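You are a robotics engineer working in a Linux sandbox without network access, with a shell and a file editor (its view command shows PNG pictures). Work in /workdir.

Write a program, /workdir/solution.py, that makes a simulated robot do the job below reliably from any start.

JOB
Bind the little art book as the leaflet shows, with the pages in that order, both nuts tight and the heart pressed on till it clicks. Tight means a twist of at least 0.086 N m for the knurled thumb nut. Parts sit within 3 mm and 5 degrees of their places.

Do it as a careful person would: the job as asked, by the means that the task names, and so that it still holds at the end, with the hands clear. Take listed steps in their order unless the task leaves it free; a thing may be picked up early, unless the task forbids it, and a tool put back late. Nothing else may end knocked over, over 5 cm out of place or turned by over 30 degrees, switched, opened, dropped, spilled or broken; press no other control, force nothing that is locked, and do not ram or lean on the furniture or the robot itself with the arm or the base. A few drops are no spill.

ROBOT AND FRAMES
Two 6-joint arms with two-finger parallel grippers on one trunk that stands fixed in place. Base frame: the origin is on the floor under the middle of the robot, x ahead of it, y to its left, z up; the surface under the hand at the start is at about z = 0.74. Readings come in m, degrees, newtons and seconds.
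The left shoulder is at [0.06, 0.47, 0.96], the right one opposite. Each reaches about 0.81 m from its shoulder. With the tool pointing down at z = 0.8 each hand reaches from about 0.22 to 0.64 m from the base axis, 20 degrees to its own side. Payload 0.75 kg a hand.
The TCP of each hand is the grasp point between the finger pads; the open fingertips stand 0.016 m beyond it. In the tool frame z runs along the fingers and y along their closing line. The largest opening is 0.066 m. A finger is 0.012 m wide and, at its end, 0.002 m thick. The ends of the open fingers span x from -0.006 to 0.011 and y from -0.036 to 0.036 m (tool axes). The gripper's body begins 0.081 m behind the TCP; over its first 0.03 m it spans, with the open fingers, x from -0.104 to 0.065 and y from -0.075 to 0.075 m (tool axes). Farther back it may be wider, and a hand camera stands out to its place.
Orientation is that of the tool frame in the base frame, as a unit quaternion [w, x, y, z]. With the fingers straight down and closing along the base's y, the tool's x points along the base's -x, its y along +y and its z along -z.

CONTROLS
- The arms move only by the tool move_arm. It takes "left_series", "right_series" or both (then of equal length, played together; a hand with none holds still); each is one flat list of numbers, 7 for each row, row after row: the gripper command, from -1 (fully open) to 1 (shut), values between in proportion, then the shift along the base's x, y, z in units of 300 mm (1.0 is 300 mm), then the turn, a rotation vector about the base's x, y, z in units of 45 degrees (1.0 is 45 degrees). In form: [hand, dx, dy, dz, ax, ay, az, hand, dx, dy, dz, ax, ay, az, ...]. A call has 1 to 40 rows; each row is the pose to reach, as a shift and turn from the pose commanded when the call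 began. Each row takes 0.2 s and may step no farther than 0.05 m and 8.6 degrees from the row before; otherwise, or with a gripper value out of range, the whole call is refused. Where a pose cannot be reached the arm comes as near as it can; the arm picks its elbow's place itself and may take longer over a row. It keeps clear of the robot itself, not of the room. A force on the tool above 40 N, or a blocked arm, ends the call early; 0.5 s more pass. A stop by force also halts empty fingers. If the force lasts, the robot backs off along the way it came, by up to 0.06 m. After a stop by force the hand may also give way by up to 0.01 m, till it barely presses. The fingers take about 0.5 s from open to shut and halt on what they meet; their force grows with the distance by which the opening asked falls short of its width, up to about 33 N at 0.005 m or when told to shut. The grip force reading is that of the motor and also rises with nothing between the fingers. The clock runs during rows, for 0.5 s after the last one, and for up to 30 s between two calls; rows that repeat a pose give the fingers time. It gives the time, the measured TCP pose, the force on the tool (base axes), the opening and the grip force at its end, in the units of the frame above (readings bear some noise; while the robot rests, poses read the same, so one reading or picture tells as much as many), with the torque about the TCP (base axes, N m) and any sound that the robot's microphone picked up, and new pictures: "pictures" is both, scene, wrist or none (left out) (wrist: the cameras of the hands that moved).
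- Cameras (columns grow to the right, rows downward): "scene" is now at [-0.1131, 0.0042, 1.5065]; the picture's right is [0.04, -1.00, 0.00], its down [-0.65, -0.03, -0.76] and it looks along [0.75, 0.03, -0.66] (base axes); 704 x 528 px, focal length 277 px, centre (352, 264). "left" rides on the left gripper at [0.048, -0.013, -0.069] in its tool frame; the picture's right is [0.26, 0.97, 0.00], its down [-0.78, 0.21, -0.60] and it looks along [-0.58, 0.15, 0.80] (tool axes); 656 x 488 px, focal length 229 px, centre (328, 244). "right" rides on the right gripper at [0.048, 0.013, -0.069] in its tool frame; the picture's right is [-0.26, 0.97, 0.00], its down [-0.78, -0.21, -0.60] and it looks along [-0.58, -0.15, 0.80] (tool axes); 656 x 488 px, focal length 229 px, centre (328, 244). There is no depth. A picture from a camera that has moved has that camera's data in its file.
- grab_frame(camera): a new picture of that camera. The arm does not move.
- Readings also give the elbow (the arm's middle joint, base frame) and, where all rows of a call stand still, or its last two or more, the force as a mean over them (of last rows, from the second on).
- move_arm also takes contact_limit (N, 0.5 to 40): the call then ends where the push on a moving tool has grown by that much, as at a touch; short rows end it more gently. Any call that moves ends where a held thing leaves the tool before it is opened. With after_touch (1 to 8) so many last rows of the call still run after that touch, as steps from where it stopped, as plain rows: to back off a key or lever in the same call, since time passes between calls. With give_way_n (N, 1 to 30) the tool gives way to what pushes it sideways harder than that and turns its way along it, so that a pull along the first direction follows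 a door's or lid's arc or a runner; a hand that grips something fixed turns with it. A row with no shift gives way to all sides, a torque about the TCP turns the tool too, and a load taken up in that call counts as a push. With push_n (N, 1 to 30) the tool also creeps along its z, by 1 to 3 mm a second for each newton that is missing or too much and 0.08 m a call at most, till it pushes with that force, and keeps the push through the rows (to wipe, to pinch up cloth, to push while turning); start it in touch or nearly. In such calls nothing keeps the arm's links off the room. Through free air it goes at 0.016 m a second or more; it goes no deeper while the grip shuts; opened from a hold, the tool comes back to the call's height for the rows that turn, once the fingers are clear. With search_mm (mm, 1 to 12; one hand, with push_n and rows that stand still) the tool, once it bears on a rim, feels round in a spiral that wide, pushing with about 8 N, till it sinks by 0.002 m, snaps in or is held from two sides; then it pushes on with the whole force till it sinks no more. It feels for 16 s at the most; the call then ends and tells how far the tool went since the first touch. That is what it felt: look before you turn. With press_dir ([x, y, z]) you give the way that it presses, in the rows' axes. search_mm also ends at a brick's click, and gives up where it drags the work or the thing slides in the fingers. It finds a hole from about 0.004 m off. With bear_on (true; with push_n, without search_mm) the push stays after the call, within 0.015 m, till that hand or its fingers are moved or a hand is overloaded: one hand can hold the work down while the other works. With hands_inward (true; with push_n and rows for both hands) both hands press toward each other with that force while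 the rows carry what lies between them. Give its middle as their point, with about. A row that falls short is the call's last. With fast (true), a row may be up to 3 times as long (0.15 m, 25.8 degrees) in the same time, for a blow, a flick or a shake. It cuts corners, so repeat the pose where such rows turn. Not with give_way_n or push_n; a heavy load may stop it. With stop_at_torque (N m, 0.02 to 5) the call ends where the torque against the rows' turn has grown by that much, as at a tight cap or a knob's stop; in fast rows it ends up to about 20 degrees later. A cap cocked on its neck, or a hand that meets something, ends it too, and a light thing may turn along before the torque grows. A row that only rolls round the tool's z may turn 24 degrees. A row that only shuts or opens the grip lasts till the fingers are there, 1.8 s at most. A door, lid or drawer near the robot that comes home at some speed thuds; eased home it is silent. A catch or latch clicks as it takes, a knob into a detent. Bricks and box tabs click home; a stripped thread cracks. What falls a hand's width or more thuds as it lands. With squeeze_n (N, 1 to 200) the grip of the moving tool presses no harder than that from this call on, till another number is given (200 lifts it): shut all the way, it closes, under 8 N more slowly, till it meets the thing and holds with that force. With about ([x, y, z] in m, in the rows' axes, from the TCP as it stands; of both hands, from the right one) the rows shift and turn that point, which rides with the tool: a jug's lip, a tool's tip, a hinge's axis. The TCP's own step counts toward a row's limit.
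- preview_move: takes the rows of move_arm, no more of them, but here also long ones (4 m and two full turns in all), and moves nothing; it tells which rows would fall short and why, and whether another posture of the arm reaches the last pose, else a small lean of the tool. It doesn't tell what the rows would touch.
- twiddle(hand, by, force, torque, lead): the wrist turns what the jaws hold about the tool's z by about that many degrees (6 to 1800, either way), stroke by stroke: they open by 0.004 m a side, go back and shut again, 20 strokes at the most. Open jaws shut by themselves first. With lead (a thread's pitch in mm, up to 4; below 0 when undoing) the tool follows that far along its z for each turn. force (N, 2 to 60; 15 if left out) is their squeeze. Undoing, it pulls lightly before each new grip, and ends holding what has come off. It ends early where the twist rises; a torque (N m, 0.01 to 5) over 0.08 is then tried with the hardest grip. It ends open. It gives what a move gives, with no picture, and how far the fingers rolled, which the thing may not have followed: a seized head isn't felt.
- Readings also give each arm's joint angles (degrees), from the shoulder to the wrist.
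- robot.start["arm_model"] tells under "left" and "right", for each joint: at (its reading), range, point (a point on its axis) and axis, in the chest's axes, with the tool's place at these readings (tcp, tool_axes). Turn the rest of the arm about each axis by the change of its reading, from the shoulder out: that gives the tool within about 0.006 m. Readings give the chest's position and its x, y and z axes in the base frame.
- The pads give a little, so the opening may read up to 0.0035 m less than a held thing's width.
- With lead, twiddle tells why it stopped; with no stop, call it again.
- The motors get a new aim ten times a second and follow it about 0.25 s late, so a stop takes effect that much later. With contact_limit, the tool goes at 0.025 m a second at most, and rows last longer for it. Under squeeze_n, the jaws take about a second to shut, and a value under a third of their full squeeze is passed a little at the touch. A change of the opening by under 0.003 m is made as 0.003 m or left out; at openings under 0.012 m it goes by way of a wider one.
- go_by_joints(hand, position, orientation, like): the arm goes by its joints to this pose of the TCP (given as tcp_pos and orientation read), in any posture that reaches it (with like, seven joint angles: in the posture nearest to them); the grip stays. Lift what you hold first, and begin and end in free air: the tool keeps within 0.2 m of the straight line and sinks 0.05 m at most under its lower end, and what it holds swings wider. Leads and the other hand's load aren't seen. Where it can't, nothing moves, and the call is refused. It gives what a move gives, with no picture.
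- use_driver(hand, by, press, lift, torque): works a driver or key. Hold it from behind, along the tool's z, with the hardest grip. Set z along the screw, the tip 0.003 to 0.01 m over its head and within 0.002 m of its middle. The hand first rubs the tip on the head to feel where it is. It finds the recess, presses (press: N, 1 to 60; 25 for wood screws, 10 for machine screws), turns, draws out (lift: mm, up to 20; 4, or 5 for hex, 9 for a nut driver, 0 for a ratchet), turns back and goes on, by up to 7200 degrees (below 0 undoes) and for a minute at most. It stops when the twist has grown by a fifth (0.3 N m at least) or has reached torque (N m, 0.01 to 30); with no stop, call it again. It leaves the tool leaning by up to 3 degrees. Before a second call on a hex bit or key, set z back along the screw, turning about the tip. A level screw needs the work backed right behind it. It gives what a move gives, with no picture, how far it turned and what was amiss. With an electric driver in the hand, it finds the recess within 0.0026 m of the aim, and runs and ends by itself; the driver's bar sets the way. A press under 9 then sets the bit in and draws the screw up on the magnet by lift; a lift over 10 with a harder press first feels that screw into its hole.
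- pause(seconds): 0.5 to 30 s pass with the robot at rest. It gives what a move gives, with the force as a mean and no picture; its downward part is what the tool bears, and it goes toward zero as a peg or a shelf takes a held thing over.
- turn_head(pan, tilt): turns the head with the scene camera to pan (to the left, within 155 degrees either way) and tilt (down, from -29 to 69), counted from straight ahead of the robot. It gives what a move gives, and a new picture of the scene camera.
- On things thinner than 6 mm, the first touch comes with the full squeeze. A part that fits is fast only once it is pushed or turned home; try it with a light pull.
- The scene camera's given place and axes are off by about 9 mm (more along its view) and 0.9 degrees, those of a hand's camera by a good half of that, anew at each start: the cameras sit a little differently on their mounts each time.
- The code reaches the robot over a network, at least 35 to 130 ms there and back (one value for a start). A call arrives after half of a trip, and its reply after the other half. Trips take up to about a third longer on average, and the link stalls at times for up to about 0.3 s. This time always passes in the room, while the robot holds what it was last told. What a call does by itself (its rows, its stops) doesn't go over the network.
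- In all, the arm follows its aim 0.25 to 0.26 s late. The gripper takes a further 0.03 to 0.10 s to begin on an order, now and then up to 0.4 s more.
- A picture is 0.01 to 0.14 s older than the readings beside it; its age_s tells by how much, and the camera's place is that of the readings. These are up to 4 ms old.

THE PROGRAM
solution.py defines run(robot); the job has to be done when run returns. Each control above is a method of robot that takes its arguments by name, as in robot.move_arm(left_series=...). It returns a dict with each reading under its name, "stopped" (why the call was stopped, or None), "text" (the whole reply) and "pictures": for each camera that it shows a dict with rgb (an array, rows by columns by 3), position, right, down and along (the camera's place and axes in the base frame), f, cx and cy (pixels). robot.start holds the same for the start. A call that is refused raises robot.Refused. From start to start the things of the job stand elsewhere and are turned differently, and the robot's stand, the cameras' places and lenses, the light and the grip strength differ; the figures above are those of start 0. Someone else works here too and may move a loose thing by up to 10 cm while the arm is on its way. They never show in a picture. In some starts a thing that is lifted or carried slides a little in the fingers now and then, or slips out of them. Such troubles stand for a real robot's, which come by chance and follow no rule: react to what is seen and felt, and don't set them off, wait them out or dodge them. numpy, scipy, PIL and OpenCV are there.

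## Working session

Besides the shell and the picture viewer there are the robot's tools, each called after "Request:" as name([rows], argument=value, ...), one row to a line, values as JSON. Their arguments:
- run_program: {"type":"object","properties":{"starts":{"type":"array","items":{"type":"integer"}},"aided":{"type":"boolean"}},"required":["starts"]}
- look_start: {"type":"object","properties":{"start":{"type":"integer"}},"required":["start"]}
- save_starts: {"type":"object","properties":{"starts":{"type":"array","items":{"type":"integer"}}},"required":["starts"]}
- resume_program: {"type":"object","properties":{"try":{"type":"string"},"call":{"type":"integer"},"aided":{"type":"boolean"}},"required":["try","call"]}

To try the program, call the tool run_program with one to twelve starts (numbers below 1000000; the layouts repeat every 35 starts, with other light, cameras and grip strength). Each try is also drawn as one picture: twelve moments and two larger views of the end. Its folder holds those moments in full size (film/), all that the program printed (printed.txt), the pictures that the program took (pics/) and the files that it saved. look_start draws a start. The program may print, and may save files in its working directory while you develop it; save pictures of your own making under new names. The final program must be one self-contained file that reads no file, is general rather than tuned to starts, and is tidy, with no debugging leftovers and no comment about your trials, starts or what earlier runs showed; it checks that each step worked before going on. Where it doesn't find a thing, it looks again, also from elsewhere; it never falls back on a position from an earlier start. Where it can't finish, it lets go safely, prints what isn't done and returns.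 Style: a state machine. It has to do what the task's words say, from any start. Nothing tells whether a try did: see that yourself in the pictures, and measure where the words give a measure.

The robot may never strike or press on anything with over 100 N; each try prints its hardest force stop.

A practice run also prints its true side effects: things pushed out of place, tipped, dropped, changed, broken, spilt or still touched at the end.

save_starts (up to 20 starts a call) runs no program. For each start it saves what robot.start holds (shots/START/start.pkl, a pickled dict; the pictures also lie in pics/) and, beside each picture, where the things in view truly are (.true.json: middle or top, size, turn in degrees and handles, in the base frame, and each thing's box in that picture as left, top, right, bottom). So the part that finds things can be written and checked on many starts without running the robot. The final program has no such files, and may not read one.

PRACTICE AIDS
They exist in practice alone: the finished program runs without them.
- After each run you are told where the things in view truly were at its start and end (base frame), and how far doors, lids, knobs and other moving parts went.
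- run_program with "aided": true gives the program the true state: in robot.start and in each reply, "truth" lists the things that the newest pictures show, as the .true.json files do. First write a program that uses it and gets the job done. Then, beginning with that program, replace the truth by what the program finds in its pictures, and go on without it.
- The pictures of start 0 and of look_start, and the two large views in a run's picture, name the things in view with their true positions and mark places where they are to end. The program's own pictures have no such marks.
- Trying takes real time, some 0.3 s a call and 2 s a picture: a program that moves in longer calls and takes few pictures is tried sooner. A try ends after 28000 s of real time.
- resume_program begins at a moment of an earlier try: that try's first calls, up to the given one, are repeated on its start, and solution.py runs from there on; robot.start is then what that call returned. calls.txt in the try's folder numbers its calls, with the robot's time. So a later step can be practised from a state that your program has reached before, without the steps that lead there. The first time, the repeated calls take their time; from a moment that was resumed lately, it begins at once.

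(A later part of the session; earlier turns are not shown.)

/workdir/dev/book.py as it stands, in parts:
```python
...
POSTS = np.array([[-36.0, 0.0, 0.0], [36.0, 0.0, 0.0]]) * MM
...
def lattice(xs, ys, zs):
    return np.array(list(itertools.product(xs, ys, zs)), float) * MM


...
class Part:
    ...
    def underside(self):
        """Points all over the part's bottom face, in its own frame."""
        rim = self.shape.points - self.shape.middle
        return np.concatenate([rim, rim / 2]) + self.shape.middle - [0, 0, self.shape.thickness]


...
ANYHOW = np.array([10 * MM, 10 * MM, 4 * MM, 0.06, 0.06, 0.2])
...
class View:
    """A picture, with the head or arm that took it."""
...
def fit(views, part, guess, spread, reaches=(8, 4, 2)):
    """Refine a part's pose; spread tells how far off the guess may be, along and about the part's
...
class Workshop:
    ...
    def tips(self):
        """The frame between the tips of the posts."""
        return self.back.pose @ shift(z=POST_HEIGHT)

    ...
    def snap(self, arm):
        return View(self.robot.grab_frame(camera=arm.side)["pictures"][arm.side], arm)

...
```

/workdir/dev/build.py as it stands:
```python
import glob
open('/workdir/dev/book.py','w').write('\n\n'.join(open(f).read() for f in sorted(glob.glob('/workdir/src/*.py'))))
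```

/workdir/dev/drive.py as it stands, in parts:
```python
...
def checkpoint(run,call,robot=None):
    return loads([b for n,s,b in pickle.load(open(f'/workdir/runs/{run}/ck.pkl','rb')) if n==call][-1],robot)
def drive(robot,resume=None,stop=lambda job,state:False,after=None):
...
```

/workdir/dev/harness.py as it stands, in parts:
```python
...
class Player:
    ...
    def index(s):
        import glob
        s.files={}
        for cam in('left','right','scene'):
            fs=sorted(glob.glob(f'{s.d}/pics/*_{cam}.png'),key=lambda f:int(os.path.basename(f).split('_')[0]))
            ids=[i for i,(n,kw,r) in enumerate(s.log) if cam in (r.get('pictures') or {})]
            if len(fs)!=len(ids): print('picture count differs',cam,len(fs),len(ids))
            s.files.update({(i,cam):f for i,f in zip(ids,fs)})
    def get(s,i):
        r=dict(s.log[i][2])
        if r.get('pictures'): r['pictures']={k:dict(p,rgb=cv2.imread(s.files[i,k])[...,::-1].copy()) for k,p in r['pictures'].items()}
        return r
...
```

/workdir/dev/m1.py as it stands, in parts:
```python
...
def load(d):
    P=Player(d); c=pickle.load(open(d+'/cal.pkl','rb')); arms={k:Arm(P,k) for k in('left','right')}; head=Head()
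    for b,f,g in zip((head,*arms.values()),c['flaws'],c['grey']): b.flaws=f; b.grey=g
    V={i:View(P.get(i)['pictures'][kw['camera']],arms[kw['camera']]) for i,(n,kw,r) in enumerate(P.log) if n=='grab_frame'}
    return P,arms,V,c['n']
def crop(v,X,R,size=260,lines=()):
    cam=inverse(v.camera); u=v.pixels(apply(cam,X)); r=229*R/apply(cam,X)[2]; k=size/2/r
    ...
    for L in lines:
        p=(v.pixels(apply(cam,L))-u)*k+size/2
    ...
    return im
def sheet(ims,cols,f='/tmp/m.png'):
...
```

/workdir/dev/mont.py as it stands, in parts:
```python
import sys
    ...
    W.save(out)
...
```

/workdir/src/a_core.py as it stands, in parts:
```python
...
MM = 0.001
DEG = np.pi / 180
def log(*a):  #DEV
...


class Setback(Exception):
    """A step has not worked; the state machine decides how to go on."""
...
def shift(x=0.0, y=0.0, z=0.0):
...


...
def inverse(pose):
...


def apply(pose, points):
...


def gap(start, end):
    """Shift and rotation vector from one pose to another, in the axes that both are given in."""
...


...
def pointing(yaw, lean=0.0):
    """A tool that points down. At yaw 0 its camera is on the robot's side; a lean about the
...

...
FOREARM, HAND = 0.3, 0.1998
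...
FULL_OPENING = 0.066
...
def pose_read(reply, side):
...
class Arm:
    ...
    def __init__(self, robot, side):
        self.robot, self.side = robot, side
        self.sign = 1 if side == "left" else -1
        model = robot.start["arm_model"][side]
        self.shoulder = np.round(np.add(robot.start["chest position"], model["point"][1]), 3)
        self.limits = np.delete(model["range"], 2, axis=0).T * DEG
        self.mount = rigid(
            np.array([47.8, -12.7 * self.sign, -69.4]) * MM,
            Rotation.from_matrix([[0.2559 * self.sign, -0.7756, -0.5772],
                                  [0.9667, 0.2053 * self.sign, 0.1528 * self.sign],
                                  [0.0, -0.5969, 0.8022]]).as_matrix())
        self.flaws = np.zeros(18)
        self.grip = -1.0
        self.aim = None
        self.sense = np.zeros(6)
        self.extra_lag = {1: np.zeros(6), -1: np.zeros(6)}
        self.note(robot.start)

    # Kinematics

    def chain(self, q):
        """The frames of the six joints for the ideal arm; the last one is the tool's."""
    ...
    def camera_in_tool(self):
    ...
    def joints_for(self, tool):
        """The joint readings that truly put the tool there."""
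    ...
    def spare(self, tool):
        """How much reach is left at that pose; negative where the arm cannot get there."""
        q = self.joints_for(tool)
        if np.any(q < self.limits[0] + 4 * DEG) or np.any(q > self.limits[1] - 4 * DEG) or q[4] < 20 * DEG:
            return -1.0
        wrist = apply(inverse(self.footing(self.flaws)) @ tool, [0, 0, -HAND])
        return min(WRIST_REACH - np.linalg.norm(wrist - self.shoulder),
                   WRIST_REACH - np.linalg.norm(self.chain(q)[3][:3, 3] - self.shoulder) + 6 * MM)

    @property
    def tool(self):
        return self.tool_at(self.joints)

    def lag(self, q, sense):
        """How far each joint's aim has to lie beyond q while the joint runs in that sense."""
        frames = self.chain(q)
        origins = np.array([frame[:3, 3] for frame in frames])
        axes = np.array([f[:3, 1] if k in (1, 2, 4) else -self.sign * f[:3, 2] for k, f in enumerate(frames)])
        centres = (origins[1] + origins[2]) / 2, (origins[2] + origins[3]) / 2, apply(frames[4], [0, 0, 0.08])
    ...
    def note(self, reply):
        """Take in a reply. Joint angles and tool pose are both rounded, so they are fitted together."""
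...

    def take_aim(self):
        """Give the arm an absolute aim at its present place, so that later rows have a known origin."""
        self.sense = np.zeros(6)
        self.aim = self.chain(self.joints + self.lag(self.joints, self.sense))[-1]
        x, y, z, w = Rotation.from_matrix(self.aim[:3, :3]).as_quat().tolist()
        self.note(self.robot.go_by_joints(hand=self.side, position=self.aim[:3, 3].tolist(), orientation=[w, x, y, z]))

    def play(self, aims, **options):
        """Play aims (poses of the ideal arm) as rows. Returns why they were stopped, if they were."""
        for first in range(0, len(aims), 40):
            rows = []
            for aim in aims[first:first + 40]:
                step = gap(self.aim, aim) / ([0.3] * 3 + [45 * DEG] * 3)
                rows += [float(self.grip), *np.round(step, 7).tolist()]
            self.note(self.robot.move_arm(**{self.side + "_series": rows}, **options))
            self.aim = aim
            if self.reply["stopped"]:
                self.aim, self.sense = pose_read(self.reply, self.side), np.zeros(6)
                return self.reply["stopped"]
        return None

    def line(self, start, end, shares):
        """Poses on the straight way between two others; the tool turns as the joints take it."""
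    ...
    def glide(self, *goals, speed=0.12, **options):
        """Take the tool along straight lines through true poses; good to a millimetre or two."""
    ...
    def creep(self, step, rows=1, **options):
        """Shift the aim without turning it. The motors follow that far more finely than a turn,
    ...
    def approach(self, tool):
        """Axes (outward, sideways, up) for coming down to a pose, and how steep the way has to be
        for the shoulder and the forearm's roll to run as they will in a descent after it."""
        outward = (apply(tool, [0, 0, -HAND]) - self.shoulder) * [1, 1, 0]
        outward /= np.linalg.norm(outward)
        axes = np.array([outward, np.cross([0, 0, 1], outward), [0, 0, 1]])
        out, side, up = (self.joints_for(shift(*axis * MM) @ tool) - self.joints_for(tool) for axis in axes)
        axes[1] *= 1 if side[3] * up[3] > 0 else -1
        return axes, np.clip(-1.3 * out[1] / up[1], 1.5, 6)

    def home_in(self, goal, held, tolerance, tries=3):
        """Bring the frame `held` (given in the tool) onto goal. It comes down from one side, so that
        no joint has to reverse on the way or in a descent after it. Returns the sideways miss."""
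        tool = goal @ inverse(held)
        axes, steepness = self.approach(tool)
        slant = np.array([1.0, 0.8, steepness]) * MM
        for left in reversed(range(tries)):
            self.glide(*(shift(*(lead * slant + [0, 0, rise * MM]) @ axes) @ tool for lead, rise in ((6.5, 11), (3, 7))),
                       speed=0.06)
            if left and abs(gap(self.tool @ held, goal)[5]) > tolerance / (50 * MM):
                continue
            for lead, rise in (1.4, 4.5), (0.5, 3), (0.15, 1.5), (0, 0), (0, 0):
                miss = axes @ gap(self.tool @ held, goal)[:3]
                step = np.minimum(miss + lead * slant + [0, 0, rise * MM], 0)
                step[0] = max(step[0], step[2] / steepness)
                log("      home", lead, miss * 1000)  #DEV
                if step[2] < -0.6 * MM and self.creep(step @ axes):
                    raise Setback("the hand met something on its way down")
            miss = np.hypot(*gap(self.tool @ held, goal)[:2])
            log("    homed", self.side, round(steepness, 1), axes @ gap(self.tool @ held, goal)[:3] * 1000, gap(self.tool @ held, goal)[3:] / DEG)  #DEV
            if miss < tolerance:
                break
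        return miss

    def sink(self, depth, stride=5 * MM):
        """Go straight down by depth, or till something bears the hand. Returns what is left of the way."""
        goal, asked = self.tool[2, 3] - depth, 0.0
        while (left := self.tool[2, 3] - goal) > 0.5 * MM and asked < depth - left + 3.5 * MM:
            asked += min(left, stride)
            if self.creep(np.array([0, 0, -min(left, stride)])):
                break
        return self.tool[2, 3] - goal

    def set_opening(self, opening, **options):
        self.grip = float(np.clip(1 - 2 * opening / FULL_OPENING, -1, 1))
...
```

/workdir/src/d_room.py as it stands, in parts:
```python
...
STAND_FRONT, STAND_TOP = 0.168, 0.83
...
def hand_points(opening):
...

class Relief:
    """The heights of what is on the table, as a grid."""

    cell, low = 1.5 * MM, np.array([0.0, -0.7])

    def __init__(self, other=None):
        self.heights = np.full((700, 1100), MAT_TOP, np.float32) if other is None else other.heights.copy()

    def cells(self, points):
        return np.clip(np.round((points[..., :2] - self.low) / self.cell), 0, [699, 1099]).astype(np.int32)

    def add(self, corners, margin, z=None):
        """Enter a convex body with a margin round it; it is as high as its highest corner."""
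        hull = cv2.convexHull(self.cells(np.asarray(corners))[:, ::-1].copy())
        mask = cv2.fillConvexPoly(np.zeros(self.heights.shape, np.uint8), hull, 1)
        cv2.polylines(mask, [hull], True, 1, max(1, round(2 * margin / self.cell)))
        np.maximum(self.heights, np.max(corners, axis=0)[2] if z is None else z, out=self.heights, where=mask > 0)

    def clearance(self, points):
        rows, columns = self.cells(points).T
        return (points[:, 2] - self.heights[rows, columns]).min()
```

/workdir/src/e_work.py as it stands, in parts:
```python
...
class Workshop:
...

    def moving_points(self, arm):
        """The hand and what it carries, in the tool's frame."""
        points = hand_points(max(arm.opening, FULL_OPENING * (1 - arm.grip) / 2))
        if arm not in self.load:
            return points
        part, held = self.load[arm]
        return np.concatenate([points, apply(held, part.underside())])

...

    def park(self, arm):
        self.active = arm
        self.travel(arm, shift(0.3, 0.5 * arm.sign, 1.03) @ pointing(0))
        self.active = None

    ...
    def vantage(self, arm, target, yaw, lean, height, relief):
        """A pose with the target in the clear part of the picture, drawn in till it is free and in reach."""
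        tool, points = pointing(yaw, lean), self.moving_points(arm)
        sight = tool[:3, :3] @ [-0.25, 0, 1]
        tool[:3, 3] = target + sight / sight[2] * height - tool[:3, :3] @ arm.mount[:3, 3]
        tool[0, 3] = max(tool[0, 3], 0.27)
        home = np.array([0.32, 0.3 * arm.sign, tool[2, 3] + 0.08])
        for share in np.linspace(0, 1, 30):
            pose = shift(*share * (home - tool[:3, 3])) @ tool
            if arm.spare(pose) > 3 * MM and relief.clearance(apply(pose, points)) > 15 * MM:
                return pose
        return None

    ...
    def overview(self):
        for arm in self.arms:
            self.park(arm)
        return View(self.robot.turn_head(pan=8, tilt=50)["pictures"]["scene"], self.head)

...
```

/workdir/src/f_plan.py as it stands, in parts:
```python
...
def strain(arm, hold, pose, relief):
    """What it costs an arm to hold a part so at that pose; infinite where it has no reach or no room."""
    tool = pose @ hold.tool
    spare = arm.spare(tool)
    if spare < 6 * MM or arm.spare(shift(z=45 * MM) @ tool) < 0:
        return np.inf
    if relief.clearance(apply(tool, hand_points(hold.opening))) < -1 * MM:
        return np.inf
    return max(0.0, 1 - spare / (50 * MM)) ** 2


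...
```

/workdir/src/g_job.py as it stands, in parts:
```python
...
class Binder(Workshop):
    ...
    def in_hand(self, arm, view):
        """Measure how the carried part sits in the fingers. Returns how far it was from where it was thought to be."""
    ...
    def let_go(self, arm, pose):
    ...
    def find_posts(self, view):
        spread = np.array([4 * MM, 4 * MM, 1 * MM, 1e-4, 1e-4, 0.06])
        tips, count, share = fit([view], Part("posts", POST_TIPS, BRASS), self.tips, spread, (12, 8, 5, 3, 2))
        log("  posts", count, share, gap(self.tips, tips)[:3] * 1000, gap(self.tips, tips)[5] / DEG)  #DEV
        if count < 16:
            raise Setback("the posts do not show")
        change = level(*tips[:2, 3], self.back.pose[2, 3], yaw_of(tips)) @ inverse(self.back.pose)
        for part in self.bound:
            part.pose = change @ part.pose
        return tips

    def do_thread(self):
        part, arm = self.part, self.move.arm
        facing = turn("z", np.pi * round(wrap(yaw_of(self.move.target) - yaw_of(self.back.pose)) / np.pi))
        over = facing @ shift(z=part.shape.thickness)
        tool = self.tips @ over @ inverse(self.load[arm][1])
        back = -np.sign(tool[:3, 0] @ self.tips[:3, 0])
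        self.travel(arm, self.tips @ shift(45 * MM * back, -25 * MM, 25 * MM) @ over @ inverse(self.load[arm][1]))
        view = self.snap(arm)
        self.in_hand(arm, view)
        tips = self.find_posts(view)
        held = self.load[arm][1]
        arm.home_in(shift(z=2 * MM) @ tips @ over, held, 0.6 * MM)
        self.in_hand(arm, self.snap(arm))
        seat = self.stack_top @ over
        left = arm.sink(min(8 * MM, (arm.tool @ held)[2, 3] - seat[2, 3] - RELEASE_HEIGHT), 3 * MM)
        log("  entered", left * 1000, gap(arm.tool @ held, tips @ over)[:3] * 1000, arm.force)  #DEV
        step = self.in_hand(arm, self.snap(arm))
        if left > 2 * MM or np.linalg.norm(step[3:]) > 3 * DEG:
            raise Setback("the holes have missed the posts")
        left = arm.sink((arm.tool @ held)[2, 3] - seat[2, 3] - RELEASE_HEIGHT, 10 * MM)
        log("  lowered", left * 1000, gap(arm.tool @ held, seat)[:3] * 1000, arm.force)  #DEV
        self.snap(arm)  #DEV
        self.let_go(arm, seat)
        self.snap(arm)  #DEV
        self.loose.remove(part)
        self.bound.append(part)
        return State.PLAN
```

```bash
cd /workdir
python3 - <<'E'
p='src/a_core.py'; s=open(p).read()
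s=s.replace('''            if self.reply["stopped"]:
                self.aim, self.sense = pose_read(self.reply, self.side), np.zeros(6)
                return self.reply["stopped"]
        return None
''','''            stopped = self.reply["stopped"] or "out of reach" in self.reply["text"] and "out of reach"
            if stopped:
                log("   STOPPED", stopped, [line for line in self.reply["text"].split("\\n") if "reach" in line])  #DEV
                self.lose_aim()
                return stopped
        return None
''')
s=s.replace('''    def take_aim(self):
        """Give the arm an absolute aim at its present place, so that later rows have a known origin."""
        self.sense = np.zeros(6)
        self.aim = self.chain(self.joints + self.lag(self.joints, self.sense))[-1]
''','''    def lose_aim(self):
        """Rows count from the motors' last aim. After a stop it can only be estimated."""
        self.sense, self.aim_known = np.zeros(6), False
        self.aim = self.chain(self.joints + self.lag(self.joints, self.sense))[-1]

    def take_aim(self):
        """Give the arm an absolute aim at its present place, so that later rows have a known origin."""
        self.lose_aim()
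        self.aim_known = True
''')
s=s.replace('''        self.aim = None
        self.sense = np.zeros(6)
''','').replace('''        self.note(robot.start)
''','''        self.note(robot.start)
        self.lose_aim()
''')
s=s.replace('''    @property
    def tool(self):''','''    def outward(self, tool):
        """The level direction from the shoulder to the wrist."""
        way = (apply(tool, [0, 0, -HAND]) - self.shoulder) * [1, 1, 0]
        return way / np.linalg.norm(way)

    def drawn_in(self, tool):
        """That pose, moved toward the shoulder if it lies a little out of reach."""
        return shift(*self.outward(tool) * 1.3 * np.clip(self.spare(tool), -0.1, 0)) @ tool

    @property
    def tool(self):''')
s=s.replace('''        outward = (apply(tool, [0, 0, -HAND]) - self.shoulder) * [1, 1, 0]
        outward /= np.linalg.norm(outward)
        axes''','''        outward = self.outward(tool)
        axes''')
open(p,'w').write(s)
p='src/d_room.py'; s=open(p).read()
s=s.replace('''class Relief:''','''def keeps_off_stand(arm, tool, opening):
    """The robot will not bring a hand, as it reckons it, close to its own stand."""
    if tool[0, 3] > 0.4:
        return True
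    x, _, z = apply(arm.chain(arm.joints_for(tool))[-1], hand_points(opening)).T
    return not np.any((x < STAND_FRONT + 15 * MM) & (z < STAND_TOP + 15 * MM))


class Relief:''')
open(p,'w').write(s)
p='src/f_plan.py'; s=open(p).read()
s=s.replace('''hand_points(hold.opening))) < -1 * MM:''','''hand_points(hold.opening))) < -1 * MM or not keeps_off_stand(arm, tool, hold.opening):''')
open(p,'w').write(s)
p='src/e_work.py'; s=open(p).read()
a=s.index('    def moving_points('); b=s.index('    def park(')
s=s[:a]+'''    def room(self, arm, tool, relief):
        """The gap under the hand and its load at a pose; negative also where the arm cannot go."""
        opening = max(arm.opening, FULL_OPENING * (1 - arm.grip) / 2)
        if arm.spare(tool) < -4 * MM or not keeps_off_stand(arm, tool, opening):
            return -1.0
        points = hand_points(opening)
        if arm in self.load:
            part, held = self.load[arm]
            points = np.concatenate([points, apply(held, part.underside())])
        return relief.clearance(apply(tool, points))

    def travel(self, arm, goal, margin=12 * MM):
        """Go up, across and down to a pose, no higher than the way needs."""
        if self.active not in (None, arm):
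            self.park(self.active)
        self.active = arm
        if not arm.aim_known:
            arm.take_aim()
        relief, here = self.relief(), arm.tool
        first, last = (min(margin, self.room(arm, pose, relief) - 3 * MM) for pose in (here, goal))
        for rise, inward in sorted(itertools.product(np.arange(0, 0.3, 0.01), (0, 0.05, 0.1)), key=sum):
            height = min(here[2, 3], goal[2, 3]) + rise
            up, over = (arm.drawn_in(shift(-inward, 0, max(0, height - pose[2, 3])) @ pose) for pose in (here, goal))
            legs = (up, over, margin, 30), (here, up, first, 8), (over, goal, last, 8)
            if all(self.room(arm, pose, relief) > least
                   for start, end, least, count in legs for pose in arm.line(start, end, np.linspace(0, 1, count))):
                break
        else:
            raise Setback("there is no free way for the hand")
        route = [end for start, end in ((here, up), (up, over), (over, goal)) if abs(gap(start, end)).max() > 1e-4]
        stopped = route and arm.glide(*route, speed=0.15 if arm in self.load else 0.22)
        if stopped:
            raise Setback("a move was stopped: " + stopped)

'''+s[b:]
s=s.replace('''        tool, points = pointing(yaw, lean), self.moving_points(arm)
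''','''        tool = pointing(yaw, lean)
''').replace('relief.clearance(apply(pose, points)) > 15 * MM','self.room(arm, pose, relief) > 15 * MM')
s=s.replace('''        for arm in self.arms:
            arm.take_aim()
        scene''','''        scene''')
open(p,'w').write(s)
E
python3 dev/build.py; cat > solution.py <<'E'
import sys; sys.path.insert(0,'/workdir/dev')
from drive import *
def run(robot):
    drive(robot,stop=lambda j,s:len(j.bound)>=16)
E
```

```text
(no output)
```

Request:
run_program(starts=[14])

```text
start 14: the program ran to its end; ended at 335 s after 207 calls; force stops 0; side effects: bind strip4 is still touched; picture: runs/019_start14/film.png
truly, at the start (base frame, m): back cover middle [0.446, 0.081, 0.777], turned 142.0 degrees; painted page middle [0.448, 0.263, 0.756], turned -88.0 degrees; spacer strip middle [0.308, -0.231, 0.755], turned -90.0 degrees; painted page middle [0.348, 0.408, 0.756], turned -92.0 degrees; spacer strip middle [0.354, -0.232, 0.755], turned -90.0 degrees; painted page middle [0.447, -0.087, 0.756], turned -88.0 degrees; spacer strip middle [0.4, -0.232, 0.755], turned -90.0 degrees; painted page middle [0.548, 0.408, 0.756], turned -92.0 degrees; spacer strip middle [0.446, -0.232, 0.755], turned -90.0 degrees; painted page middle [0.347, -0.087, 0.756], turned -88.0 degrees; spacer strip middle [0.492, -0.232, 0.755], turned -90.0 degrees; painted page middle [0.348, 0.263, 0.756], turned -92.0 degrees; spacer strip middle [0.538, -0.232, 0.755], turned -90.0 degrees; painted page middle [0.448, 0.408, 0.756], turned -88.0 degrees; spacer strip middle [0.584, -0.232, 0.755], turned -90.0 degrees; front cover middle [0.547, -0.087, 0.757], turned -90.0 degrees
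truly, at the end (base frame, m): back cover middle [0.329, 0.077, 0.777], turned -91.0 degrees; painted page middle [0.329, 0.078, 0.755], turned -90.0 degrees; spacer strip middle [0.308, -0.231, 0.755], turned -90.0 degrees; painted page middle [0.348, 0.408, 0.756], turned -92.0 degrees; spacer strip middle [0.354, -0.232, 0.755], turned -90.0 degrees; painted page middle [0.447, -0.087, 0.756], turned -88.0 degrees; spacer strip middle [0.4, -0.232, 0.755], turned -90.0 degrees; painted page middle [0.548, 0.408, 0.756], turned -92.0 degrees; spacer strip middle [0.446, -0.232, 0.755], turned -90.0 degrees; painted page middle [0.347, -0.087, 0.756], turned -88.0 degrees; spacer strip middle [0.323, 0.03, 0.834], turned -92.0 degrees; painted page middle [0.348, 0.263, 0.756], turned -92.0 degrees; spacer strip middle [0.538, -0.232, 0.755], turned -90.0 degrees; painted page middle [0.448, 0.408, 0.756], turned -88.0 degrees; front cover middle [0.547, -0.087, 0.757], turned -90.0 degrees; knurled thumb nut middle [0.327, 0.174, 0.752], turned -90.0 degrees
                                     ~~~~~~~~~~~~~~~~~~~~~~~~~~~~~~~~~~~~~^^
  File "/workdir/dev/book.py", line 1395, in do_thread
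    tips = self.find_posts(view)
  File "/workdir/dev/book.py", line 1380, in find_posts
    raise Setback("the posts do not show")
book.Setback: the posts do not show
```

```bash
cd /workdir; sed -n '/PLAN blue/,$p' runs/019_start14/notes.txt | grep -v "  home \|examine\|^@" | cut -c1-150 | head -90
```

```text
PLAN blue page left final [448.97 265.27 756.  ] [348.87  76.98 758.  ] 0.0
  seen [ 0.02  0.   -0.18] [ 0.32 -0.02  0.03]
    homed left 1.7 [0.45 0.15 0.52] [-0.14 -0.03  0.16]
  sunk -0.98 [ 0.69 -0.89  0.98]
  gripped 57.2 16.0 [ 0.67 -1.29  1.81]
  lifted 57.2 None
  in hand 67 0.84 [ 0.13 -0.64 -0.17] [ 0.01  0.09 -0.  ]
  posts 20 0.8 [-0.07  0.44 -0.04] -0.32
    homed left 3.3 [ 0.37  0.51 -0.05] [ 0.06  0.17 -0.04]
    homed left 3.3 [ 0.32  1.08 -0.13] [ 0.01 -0.22 -0.09]
    homed left 3.3 [ 0.36  0.28 -0.44] [ 0.12 -0.22 -0.26]
  in hand 69 0.86 [0.03 0.06 0.11] [-0.29  0.02 -0.03]
  entered -0.85 [-0.47 -1.91  6.32] [-2.   2.2  2.4]
  in hand 66 0.82 [-0.02  0.02 -0.02] [ 0.34 -0.01 -0.01]
  lowered 43.61 [ -2.57  -1.55 -46.78] [-1.5  2.4 11.2]
PLAN spacer right final [ 492.41 -230.07  757.  ] [348.8   77.42 762.  ] 0.03
  seen [ 0.13 -0.13 -0.22] [0.11 0.26 0.03]
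    homed right 1.5 [ 0.89  0.31 -0.53] [ 0.08 -0.13  0.16]
  sunk -0.18 [0.59 1.22 0.18]
  gripped 17.3 15.3 [0.55 1.41 0.95]
  lifted 17.3 None
  in hand 39 0.65 [ 0.17 -0.6   0.39] [-0.14 -0.78 -1.06]
  posts 2 0.08 [ 0.31 -0.08  0.  ] -0.14
Traceback (most recent call last):
  File "/workdir/dev/drive.py", line 32, in drive
    state=job.step(state) if hasattr(job,'step') else getattr(job,'do_'+state.name.lower())()
                                                      ~~~~~~~~~~~~~~~~~~~~~~~~~~~~~~~~~~~~~^^
  File "/workdir/dev/book.py", line 1395, in do_thread
    tips = self.find_posts(view)
  File "/workdir/dev/book.py", line 1380, in find_posts
    raise Setback("the posts do not show")
book.Setback: the posts do not show
```

```bash
cd /workdir; ls runs/019_start14/pics/*.png | tail -9; python3 dev/mont.py $(ls runs/019_start14/pics/*.png | tail -8 | sed -n '1p;2p;3p;4p;5p;8p') -c 3 --crop 130 0 580 400;  sed -n '/PLAN blue/,$p' runs/019_start14/notes.txt | grep  "  home " | sed -n 6,20p; python3 - <<'E'
import pickle
L=pickle.load(open('runs/019_start14/rec.pkl','rb'))
for i,(n,kw,r) in list(enumerate(L))[176:192]: print(i,n,[round(x*300,1) for x in kw.get('left_series',[0]*7)[-6:-3]],r.get('left_tcp_pos'),r.get('left_force'),r.get('left_joint angles'))
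E
```

```text
runs/019_start14/pics/179_left.png
runs/019_start14/pics/194_left.png
runs/019_start14/pics/211_left.png
runs/019_start14/pics/215_left.png
runs/019_start14/pics/217_left.png
runs/019_start14/pics/220_left.png
runs/019_start14/pics/225_right.png
runs/019_start14/pics/227_right.png
runs/019_start14/pics/239_right.png
      home 1.4 [ -2.45  -2.08 -17.66]
      home 0.5 [-2.39 -1.04 -9.16]
      home 0.15 [-1.13 -1.04 -4.77]
      home 0 [ 0.26  0.54 -1.05]
      home 0 [ 0.37  0.51 -0.05]
      home 1.4 [ -3.84  -3.07 -17.  ]
      home 0.5 [-2.24 -2.64 -9.67]
      home 0.15 [-0.73  0.13 -3.23]
      home 0 [-0.08  0.39 -1.51]
      home 0 [ 0.32  1.08 -0.13]
      home 1.4 [ -3.36  -3.97 -13.79]
      home 0.5 [-1.79 -0.8  -9.87]
      home 0.15 [-1.28 -0.85 -6.55]
      home 0 [-0.33  0.47 -2.13]
      home 0 [ 0.36  0.28 -0.44]
176 move_arm [1.8, 2.6, -4.6] [0.3304, 0.069, 0.8302] [0.6, -1.1, 1.0] [60.8, 47.5, 0.0, 62.5, -11.6, 88.3, -29.5]
177 move_arm [-0.3, 1.4, -5.2] [0.3301, 0.0695, 0.8269] [-0.3, -1.1, 2.1] [60.8, 47.6, 0.0, 63.0, -11.6, 87.6, -29.5]
178 move_arm [0.1, 1.4, -4.5] [0.3308, 0.071, 0.8225] [0.2, -1.1, 0.5] [60.6, 47.7, 0.0, 63.7, -11.6, 86.8, -29.5]
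179 move_arm [-0.2, 0.3, -2.1] [0.3303, 0.0715, 0.8208] [-0.3, -0.6, 1.1] [60.6, 47.7, 0.0, 64.1, -11.6, 86.5, -29.4]
180 grab_frame [0, 0, 0] None None None
181 move_arm [0.0, 0.0, -3.0] [0.3303, 0.0718, 0.8187] [-0.7, -0.3, 2.9] [60.6, 47.9, 0.0, 64.1, -11.7, 86.3, -29.3]
182 move_arm [0.0, 0.0, -3.0] [0.3312, 0.0713, 0.8177] [-0.9, -1.8, 5.2] [60.6, 47.9, 0.0, 64.2, -11.8, 85.8, -29.1]
183 move_arm [0.0, 0.0, -3.0] [0.3307, 0.073, 0.812] [-2.0, 2.2, 2.4] [60.6, 48.4, 0.0, 64.6, -11.9, 85.4, -29.2]
184 grab_frame [0, 0, 0] None None None
185 move_arm [0.0, 0.1, -10.0] [0.3327, 0.0727, 0.81] [-1.5, 2.4, 11.2] [60.6, 48.6, 0.0, 64.6, -12.4, 84.9, -29.1]
186 grab_frame [0, 0, 0] None None None
187 move_arm [0.0, 0.0, 0.0] [0.332, 0.073, 0.8005] [-0.4, -0.1, 1.6] [60.6, 49.5, 0.0, 64.7, -12.2, 84.1, -29.0]
188 move_arm [3.6, -6.6, 46.6] [0.3345, 0.0711, 0.8322] [1.6, -0.8, -1.3] [60.5, 47.1, 0.0, 62.8, -12.2, 88.0, -29.9]
189 grab_frame [0, 0, 0] None None None
190 move_arm [0, 0, 0] [0.3347, 0.071, 0.8326] [1.3, -1.0, -1.2] [60.5, 47.1, 0.0, 62.8, -12.2, 88.0, -29.9]
191 move_arm [-37.1, 434.8, 184.7] [0.2972, 0.4974, 1.0298] [-0.6, -0.5, -2.1] [-5.2, -22.4, 0.0, 118.2, -1.6, 84.3, -7.3]
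```

View /tmp/m.png

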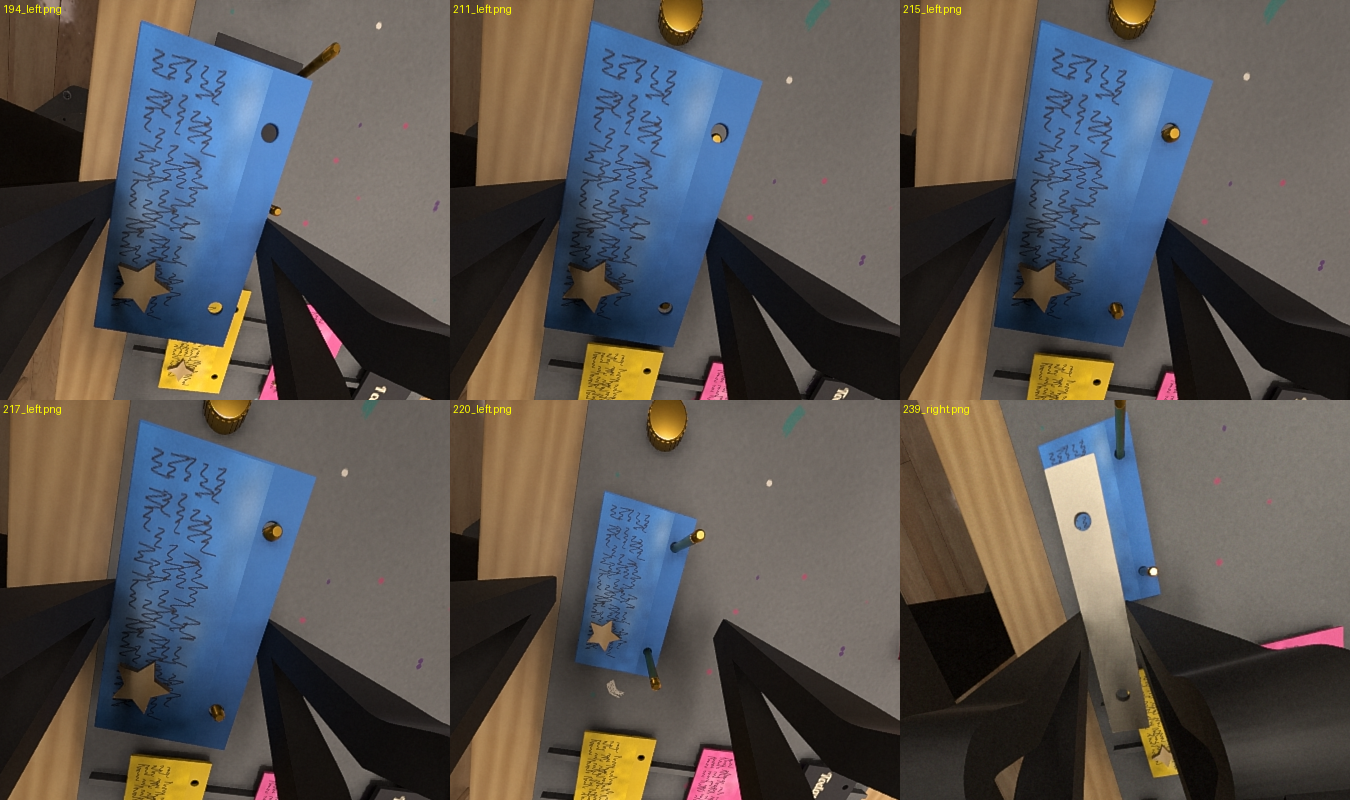

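```bash
cd /workdir; python3 - <<'E'
p='src/g_job.py'; s=open(p).read()
s=s.replace('''        if count < 16:
            raise Setback("the posts do not show")
''','''        if count < 20:
            return self.tips
''')
s=s.replace('''    def do_thread(self):''','''    def beside_posts(self, arm, tool):
        """The pose nearest to `tool` from which the camera sees both tips past the fingers and their load."""
        view = self.snap(arm)
        self.in_hand(arm, view)
        sight = cv2.distanceTransform(np.pad(view.clear, 1), cv2.DIST_L2, 3)
        points = apply(self.tips, np.concatenate([POSTS, POSTS - [0, 0, 6 * MM]]))
        relief = self.relief()

        def margin(pose):
            pixels = view.pixels(apply(inverse(pose @ arm.camera_in_tool()), points))
            return map_coordinates(sight, pixels.T[::-1] + 1, order=0).min()

        steps = sorted(lattice(range(-56, 57, 8), range(-60, 61, 8), (20, 35, 50)), key=np.linalg.norm)
        for step in steps:
            pose = shift(*self.tips[:3, :3] @ step) @ tool
            if margin(pose) > 14 and self.room(arm, pose, relief) > 10 * MM:
                log("  beside", step * 1000)  #DEV
                return pose
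        raise Setback("the posts cannot be seen past the hand")

    def do_thread(self):''')
s=s.replace('''        back = -np.sign(tool[:3, 0] @ self.tips[:3, 0])
        self.travel(arm, self.tips @ shift(45 * MM * back, -25 * MM, 25 * MM) @ over @ inverse(self.load[arm][1]))
''','''        self.travel(arm, self.beside_posts(arm, tool))
''')
s=s.replace('arm.home_in(shift(z=2 * MM) @ tips @ over, held, 0.6 * MM)','arm.home_in(shift(z=1.5 * MM) @ tips @ over, held, 0.6 * MM)')
s=s.replace('RELEASE_HEIGHT, 10 * MM)','RELEASE_HEIGHT, 7 * MM)')
s=s.replace('''        self.snap(arm)  #DEV
        self.let_go(arm, seat)
        self.snap(arm)  #DEV
''','''        self.let_go(arm, seat)
        pose, count, share = fit([self.snap(arm)], part, seat, ANYHOW)  #DEV
        log("  seated", count, share, gap(seat, pose)[:3] * 1000, gap(seat, pose)[3:] / DEG)  #DEV
''')
open(p,'w').write(s)
p='src/a_core.py'; s=open(p).read()
s=s.replace('''                break
        return self.tool[2, 3] - goal
''','''                break
        if left > 0.5 * MM:
            self.creep(np.array([0, 0, max(asked - depth + left - 1.5 * MM, 0)]))
        return self.tool[2, 3] - goal
''')
s=s.replace('for lead, rise in (1.4, 4.5), (0.5, 3), (0.15, 1.5), (0, 0), (0, 0):','for lead, rise in (1.5, 4.5), (0.7, 2.5), (0.35, 1), (0.25, -0.25 * steepness), (0.25, -0.25 * steepness):')
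open(p,'w').write(s)
E
python3 dev/build.py; grep -n "^@" runs/019_start14/notes.txt | tail -5; sed -i 's/drive(robot,/drive(robot,("019_start14",190),/' solution.py
```

```text
85:@ 162 THREAD
110:@ 189 PLAN
112:@ 189 LOOK
115:@ 195 PICK
125:@ 205 THREAD
```

Request:
resume_program(try="019_start14", call=189)

```text
start 14: the program crashed; ended at 309 s after 0 calls; force stops 0; side effects: none; picture: runs/020_start14/film.png
truly, at the start (base frame, m): back cover middle [0.446, 0.081, 0.777], turned 142.0 degrees; painted page middle [0.448, 0.263, 0.756], turned -88.0 degrees; spacer strip middle [0.308, -0.231, 0.755], turned -90.0 degrees; painted page middle [0.348, 0.408, 0.756], turned -92.0 degrees; spacer strip middle [0.354, -0.232, 0.755], turned -90.0 degrees; painted page middle [0.447, -0.087, 0.756], turned -88.0 degrees; spacer strip middle [0.4, -0.232, 0.755], turned -90.0 degrees; painted page middle [0.548, 0.408, 0.756], turned -92.0 degrees; spacer strip middle [0.446, -0.232, 0.755], turned -90.0 degrees; painted page middle [0.347, -0.087, 0.756], turned -88.0 degrees; spacer strip middle [0.492, -0.232, 0.755], turned -90.0 degrees; painted page middle [0.348, 0.263, 0.756], turned -92.0 degrees; spacer strip middle [0.538, -0.232, 0.755], turned -90.0 degrees; painted page middle [0.448, 0.408, 0.756], turned -88.0 degrees; spacer strip middle [0.584, -0.232, 0.755], turned -90.0 degrees; front cover middle [0.547, -0.087, 0.757], turned -90.0 degrees
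truly, at the end (base frame, m): back cover middle [0.329, 0.077, 0.777], turned -91.0 degrees; painted page middle [0.329, 0.078, 0.755], turned -90.0 degrees; spacer strip middle [0.308, -0.231, 0.755], turned -90.0 degrees; painted page middle [0.348, 0.408, 0.756], turned -92.0 degrees; spacer strip middle [0.354, -0.232, 0.755], turned -90.0 degrees; painted page middle [0.447, -0.087, 0.756], turned -88.0 degrees; spacer strip middle [0.4, -0.232, 0.755], turned -90.0 degrees; spacer strip middle [0.446, -0.232, 0.755], turned -90.0 degrees; painted page middle [0.347, -0.087, 0.756], turned -88.0 degrees; spacer strip middle [0.492, -0.232, 0.755], turned -90.0 degrees; painted page middle [0.348, 0.263, 0.756], turned -92.0 degrees; spacer strip middle [0.538, -0.232, 0.755], turned -90.0 degrees; spacer strip middle [0.584, -0.232, 0.755], turned -90.0 degrees; front cover middle [0.547, -0.087, 0.757], turned -90.0 degrees; knurled thumb nut middle [0.327, 0.174, 0.752], turned -90.0 degrees; knurled thumb nut middle [0.573, 0.175, 0.752], turned 128.0 degrees
Traceback (most recent call last):
  File "solution.py", line 4, in run
    drive(robot,("019_start14",190),stop=lambda j,s:len(j.bound)>=16)
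    ~~~~~^^^^^^^^^^^^^^^^^^^^^^^^^^^^^^^^^^^^^^^^^^^^^^^^^^^^^^^^^^^^
  File "/workdir/dev/drive.py", line 28, in drive
    if resume: base=resume[1]; job,state=checkpoint(*resume,robot)
                                         ~~~~~~~~~~^^^^^^^^^^^^^^^
  File "/workdir/dev/drive.py", line 25, in checkpoint
    return loads([b for n,s,b in pickle.load(open(f'/workdir/runs/{run}/ck.pkl','rb')) if n==call][-1],robot)
                 ~~~~~~~~~~~~~~~~~~~~~~~~~~~~~~~~~~~~~~~~~~~~~~~~~~~~~~~~~~~~~~~~~~~~~~~~~~~~~~~~~^^^^
IndexError: list index out of range
```

```bash
cd /workdir; sed -i 's/,190)/,189)/' solution.py
```

```text
(no output)
```

Request:
resume_program(try="019_start14", call=189)

```text
start 14: the program ran to its end; ended at 392 s after 73 calls; force stops 0; side effects: bind purple is still touched; picture: runs/021_start14/film.png
truly, at the start (base frame, m): back cover middle [0.446, 0.081, 0.777], turned 142.0 degrees; painted page middle [0.448, 0.263, 0.756], turned -88.0 degrees; spacer strip middle [0.308, -0.231, 0.755], turned -90.0 degrees; painted page middle [0.348, 0.408, 0.756], turned -92.0 degrees; spacer strip middle [0.354, -0.232, 0.755], turned -90.0 degrees; painted page middle [0.447, -0.087, 0.756], turned -88.0 degrees; spacer strip middle [0.4, -0.232, 0.755], turned -90.0 degrees; painted page middle [0.548, 0.408, 0.756], turned -92.0 degrees; spacer strip middle [0.446, -0.232, 0.755], turned -90.0 degrees; painted page middle [0.347, -0.087, 0.756], turned -88.0 degrees; spacer strip middle [0.492, -0.232, 0.755], turned -90.0 degrees; painted page middle [0.348, 0.263, 0.756], turned -92.0 degrees; spacer strip middle [0.538, -0.232, 0.755], turned -90.0 degrees; painted page middle [0.448, 0.408, 0.756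], turned -88.0 degrees; spacer strip middle [0.584, -0.232, 0.755], turned -90.0 degrees; front cover middle [0.547, -0.087, 0.757], turned -90.0 degrees
truly, at the end (base frame, m): back cover middle [0.331, 0.079, 0.777], turned -91.0 degrees; painted page middle [0.331, 0.08, 0.755], turned -91.0 degrees; spacer strip middle [0.308, -0.231, 0.755], turned -90.0 degrees; painted page middle [0.33, 0.078, 0.81], turned -90.0 degrees; spacer strip middle [0.354, -0.232, 0.755], turned -90.0 degrees; painted page middle [0.447, -0.087, 0.756], turned -88.0 degrees; spacer strip middle [0.4, -0.232, 0.755], turned -90.0 degrees; spacer strip middle [0.446, -0.232, 0.755], turned -90.0 degrees; painted page middle [0.347, -0.087, 0.756], turned -88.0 degrees; painted page middle [0.348, 0.263, 0.756], turned -92.0 degrees; spacer strip middle [0.538, -0.232, 0.755], turned -90.0 degrees; spacer strip middle [0.584, -0.232, 0.755], turned -90.0 degrees; front cover middle [0.547, -0.087, 0.757], turned -90.0 degrees; knurled thumb nut middle [0.327, 0.174, 0.752], turned -90.0 degrees; resin heart middle [0.564, 0.09, 0.751], turned -19.0 degrees; binding board middle [0.447, 0.088, 0.746], turned -90.0 degrees
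step') else getattr(job,'do_'+state.name.lower())()
                                                      ~~~~~~~~~~~~~~~~~~~~~~~~~~~~~~~~~~~~~^^
  File "/workdir/dev/book.py", line 1425, in do_thread
    raise Setback("the holes have missed the posts")
book.Setback: the holes have missed the posts
```

```bash
cd /workdir; grep -v "  home \|examine\|^@\|in hand\|lifted\|seen\|sunk" runs/021_start14/notes.txt | cut -c1-130 | head -130
```

```text
    homed right 1.5 [ 0.64  0.46 -0.18] [-0.01  0.08  0.17]
  gripped 17.3 15.4 [1.82 1.68 2.28]
  beside [ 32. -36.  20.]
  posts 28 0.82 [ 1.22  1.92 -0.77] -0.18
    homed right 4.0 [-0.07  0.18  0.07] [-0.01 -0.07 -0.01]
  entered 1.54 [-1.55 -0.78  4.97] [-2.2 -1.7  5.4]
  lowered 43.29 [ -2.03  -1.97 -46.35] [-0.3 -0.8  4.4]
  seated 43 0.57 [ 2.71 24.49 45.55] [-0.96  2.46 -0.17]
PLAN purple page left final [349.59 410.8  756.  ] [350.03  79.34 765.  ] 0.0
    homed left 1.5 [0.68 0.18 0.75] [-0.2  -0.18 -0.24]
  gripped 57.2 15.1 [ 0.25 -1.41  0.36]
  beside [ 48. -44.  20.]
  posts 16 0.47 [ 2.33  1.44 -0.13] -0.87
    homed left 3.3 [ 1.24  0.9  -0.42] [-0.39  0.01 -0.23]
    homed left 3.3 [-0.2   0.1   0.02] [ 0.11 -0.01 -0.15]
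  entered 5.99 [-1.64  0.04  0.36] [-1.2  0.1  4.5]
Traceback (most recent call last):
  File "/workdir/dev/drive.py", line 32, in drive
    state=job.step(state) if hasattr(job,'step') else getattr(job,'do_'+state.name.lower())()
                                                      ~~~~~~~~~~~~~~~~~~~~~~~~~~~~~~~~~~~~~^^
  File "/workdir/dev/book.py", line 1425, in do_thread
    raise Setback("the holes have missed the posts")
book.Setback: the holes have missed the posts
```

```bash
cd /workdir; ls runs/021_start14/pics/*.png | tr '\n' ' '; python3 dev/mont.py $(ls runs/021_start14/pics/*.png | sed -n '7,10p;14,16p') -c 4 --crop 170 0 530 340 
```

```text
runs/021_start14/pics/222_left.png runs/021_start14/pics/226_right.png runs/021_start14/pics/228_right.png runs/021_start14/pics/240_right.png runs/021_start14/pics/242_right.png runs/021_start14/pics/248_right.png runs/021_start14/pics/255_right.png runs/021_start14/pics/260_right.png runs/021_start14/pics/264_left.png runs/021_start14/pics/267_left.png runs/021_start14/pics/281_left.png runs/021_start14/pics/283_left.png runs/021_start14/pics/295_left.png runs/021_start14/pics/299_left.png 
```

View /tmp/m.png

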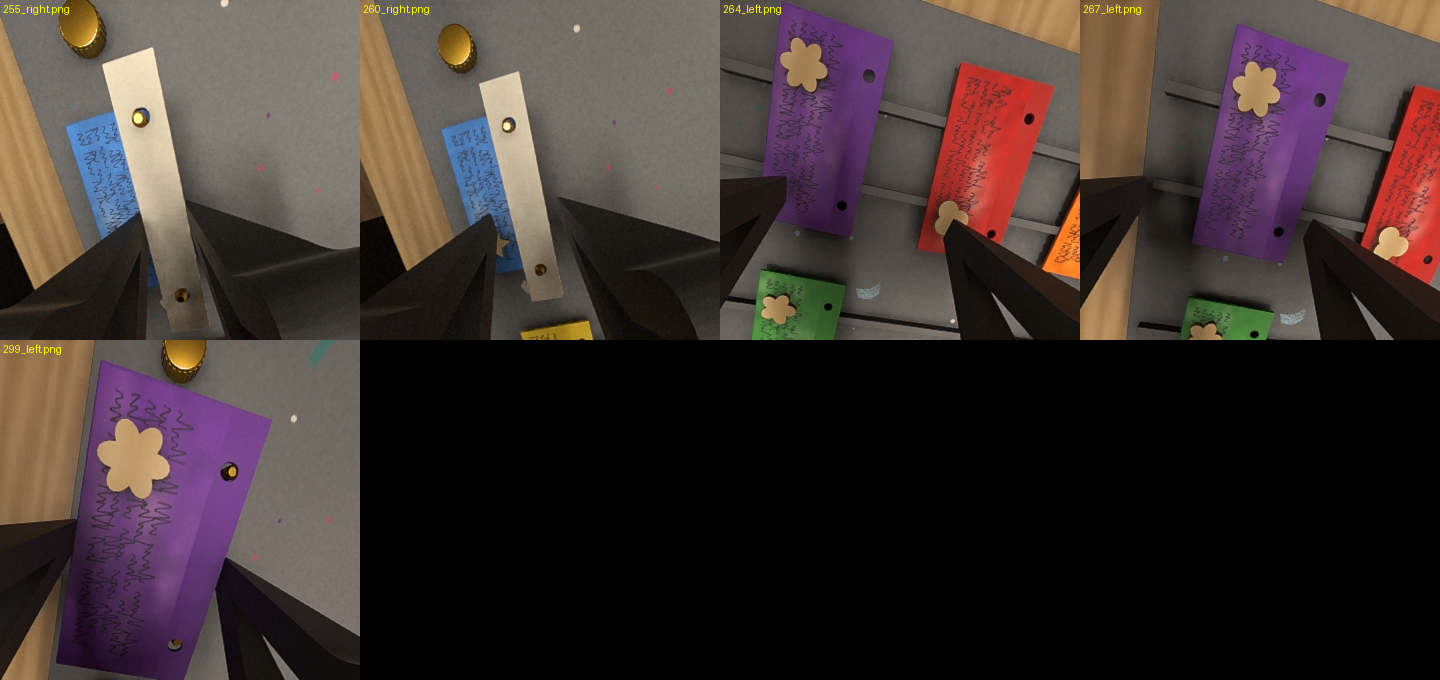

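```bash
cd /workdir; cat > dev/v1.py <<'E'
from m1 import *
from drive import checkpoint
def views(run,call=None):
    cks=pickle.load(open(f'/workdir/runs/{run}/ck.pkl','rb')); P=Player(f'/workdir/runs/{run}'); job,_=checkpoint(run,call or cks[0][0]); arms={a.side:a for a in job.arms}; V={}
    for i,(n,kw,r) in enumerate(P.log):
        if 'left_grip_width' in r:
            for a in job.arms: a.opening=r[a.side+'_grip_width']
        if n=='grab_frame' and kw['camera']!='scene': V[int(P.files[i,kw['camera']].split('/')[-1][:-4].split('_')[0])]=View(P.get(i)['pictures'][kw['camera']],arms[kw['camera']])
    return job,V,P
E
cat > /tmp/t.py <<'E'
import sys; sys.path.insert(0,'/workdir/dev')
from v1 import *
job,V,P=views('021_start14'); T=job.tips; ims=[]
for j in(1,0):
  for k in(242,248,255,260,283,295,299): ims.append(crop(V[k],apply(T,POSTS[j]),.012,200,[apply(T,POSTS[j:j+1])]))
sheet(ims,7)
for i,(n,kw,r) in list(enumerate(P.log))[20:36]: print(i,n,[round(x*300,1) for x in kw.get('right_series',[0]*7)[-6:-3]],r.get('right_tcp_pos'),r.get('right_force'),r.get('right_grip_width'),[l for l in r['text'].split('\n') if 'sound' in l or 'hear' in l])
E
python3 /tmp/t.py 2>&1 | grep -v WARN; python3 dev/mont.py runs/021_start14/pics/{242_right,283_left}.png runs/021_start14/film/{05,06,07}* -c 5 -s .4 -o /tmp/n.png
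```

```text
20 move_arm [41.5, 31.2, -3.8] [0.347, 0.0774, 0.8351] [-0.1, 0.5, 0.8] 0.0173 []
21 move_arm [-0.0, -2.9, -9.5] [0.3454, 0.0743, 0.8249] [0.6, 0.1, 1.0] 0.0173 []
22 move_arm [1.5, -1.0, -4.5] [0.3467, 0.073, 0.8215] [0.1, 1.4, 1.1] 0.0173 []
23 move_arm [0.1, -0.1, -4.0] [0.347, 0.0726, 0.817] [-0.8, 0.6, 0.6] 0.0173 []
24 move_arm [-0.0, 0.0, -1.9] [0.347, 0.0724, 0.815] [0.5, 0.7, 1.0] 0.0173 []
25 grab_frame [0, 0, 0] None None None []
26 move_arm [-0.1, 0.0, -3.0] [0.3476, 0.0726, 0.8145] [-1.4, -0.6, 3.1] 0.0173 []
27 move_arm [-0.1, 0.0, -3.0] [0.3476, 0.0727, 0.8093] [0.3, 0.5, 1.3] 0.0173 []
28 move_arm [-0.1, 0.0, -2.3] [0.348, 0.0728, 0.8087] [-0.6, -0.1, 4.2] 0.0173 []
29 move_arm [-0.0, 0.0, -1.7] [0.3482, 0.0731, 0.8086] [-1.3, -0.2, 4.4] 0.0173 []
30 move_arm [0.0, -0.0, 2.2] [0.3481, 0.0732, 0.8085] [-2.2, -1.7, 5.4] 0.0173 []
31 grab_frame [0, 0, 0] None None None []
32 move_arm [-0.2, 0.0, -7.0] [0.3487, 0.0743, 0.8085] [-0.9, -2.7, 9.1] 0.0173 []
33 move_arm [0.1, -0.0, 5.5] [0.3485, 0.0744, 0.8085] [-0.3, -0.8, 4.4] 0.0173 []
34 move_arm [0.0, 0.0, 0.0] [0.3488, 0.0727, 0.8057] [0.6, -0.2, 1.7] 0.0281 []
35 move_arm [5.0, 5.6, 49.2] [0.3497, 0.0726, 0.8325] [0.7, 1.3, -3.2] 0.0281 []
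```

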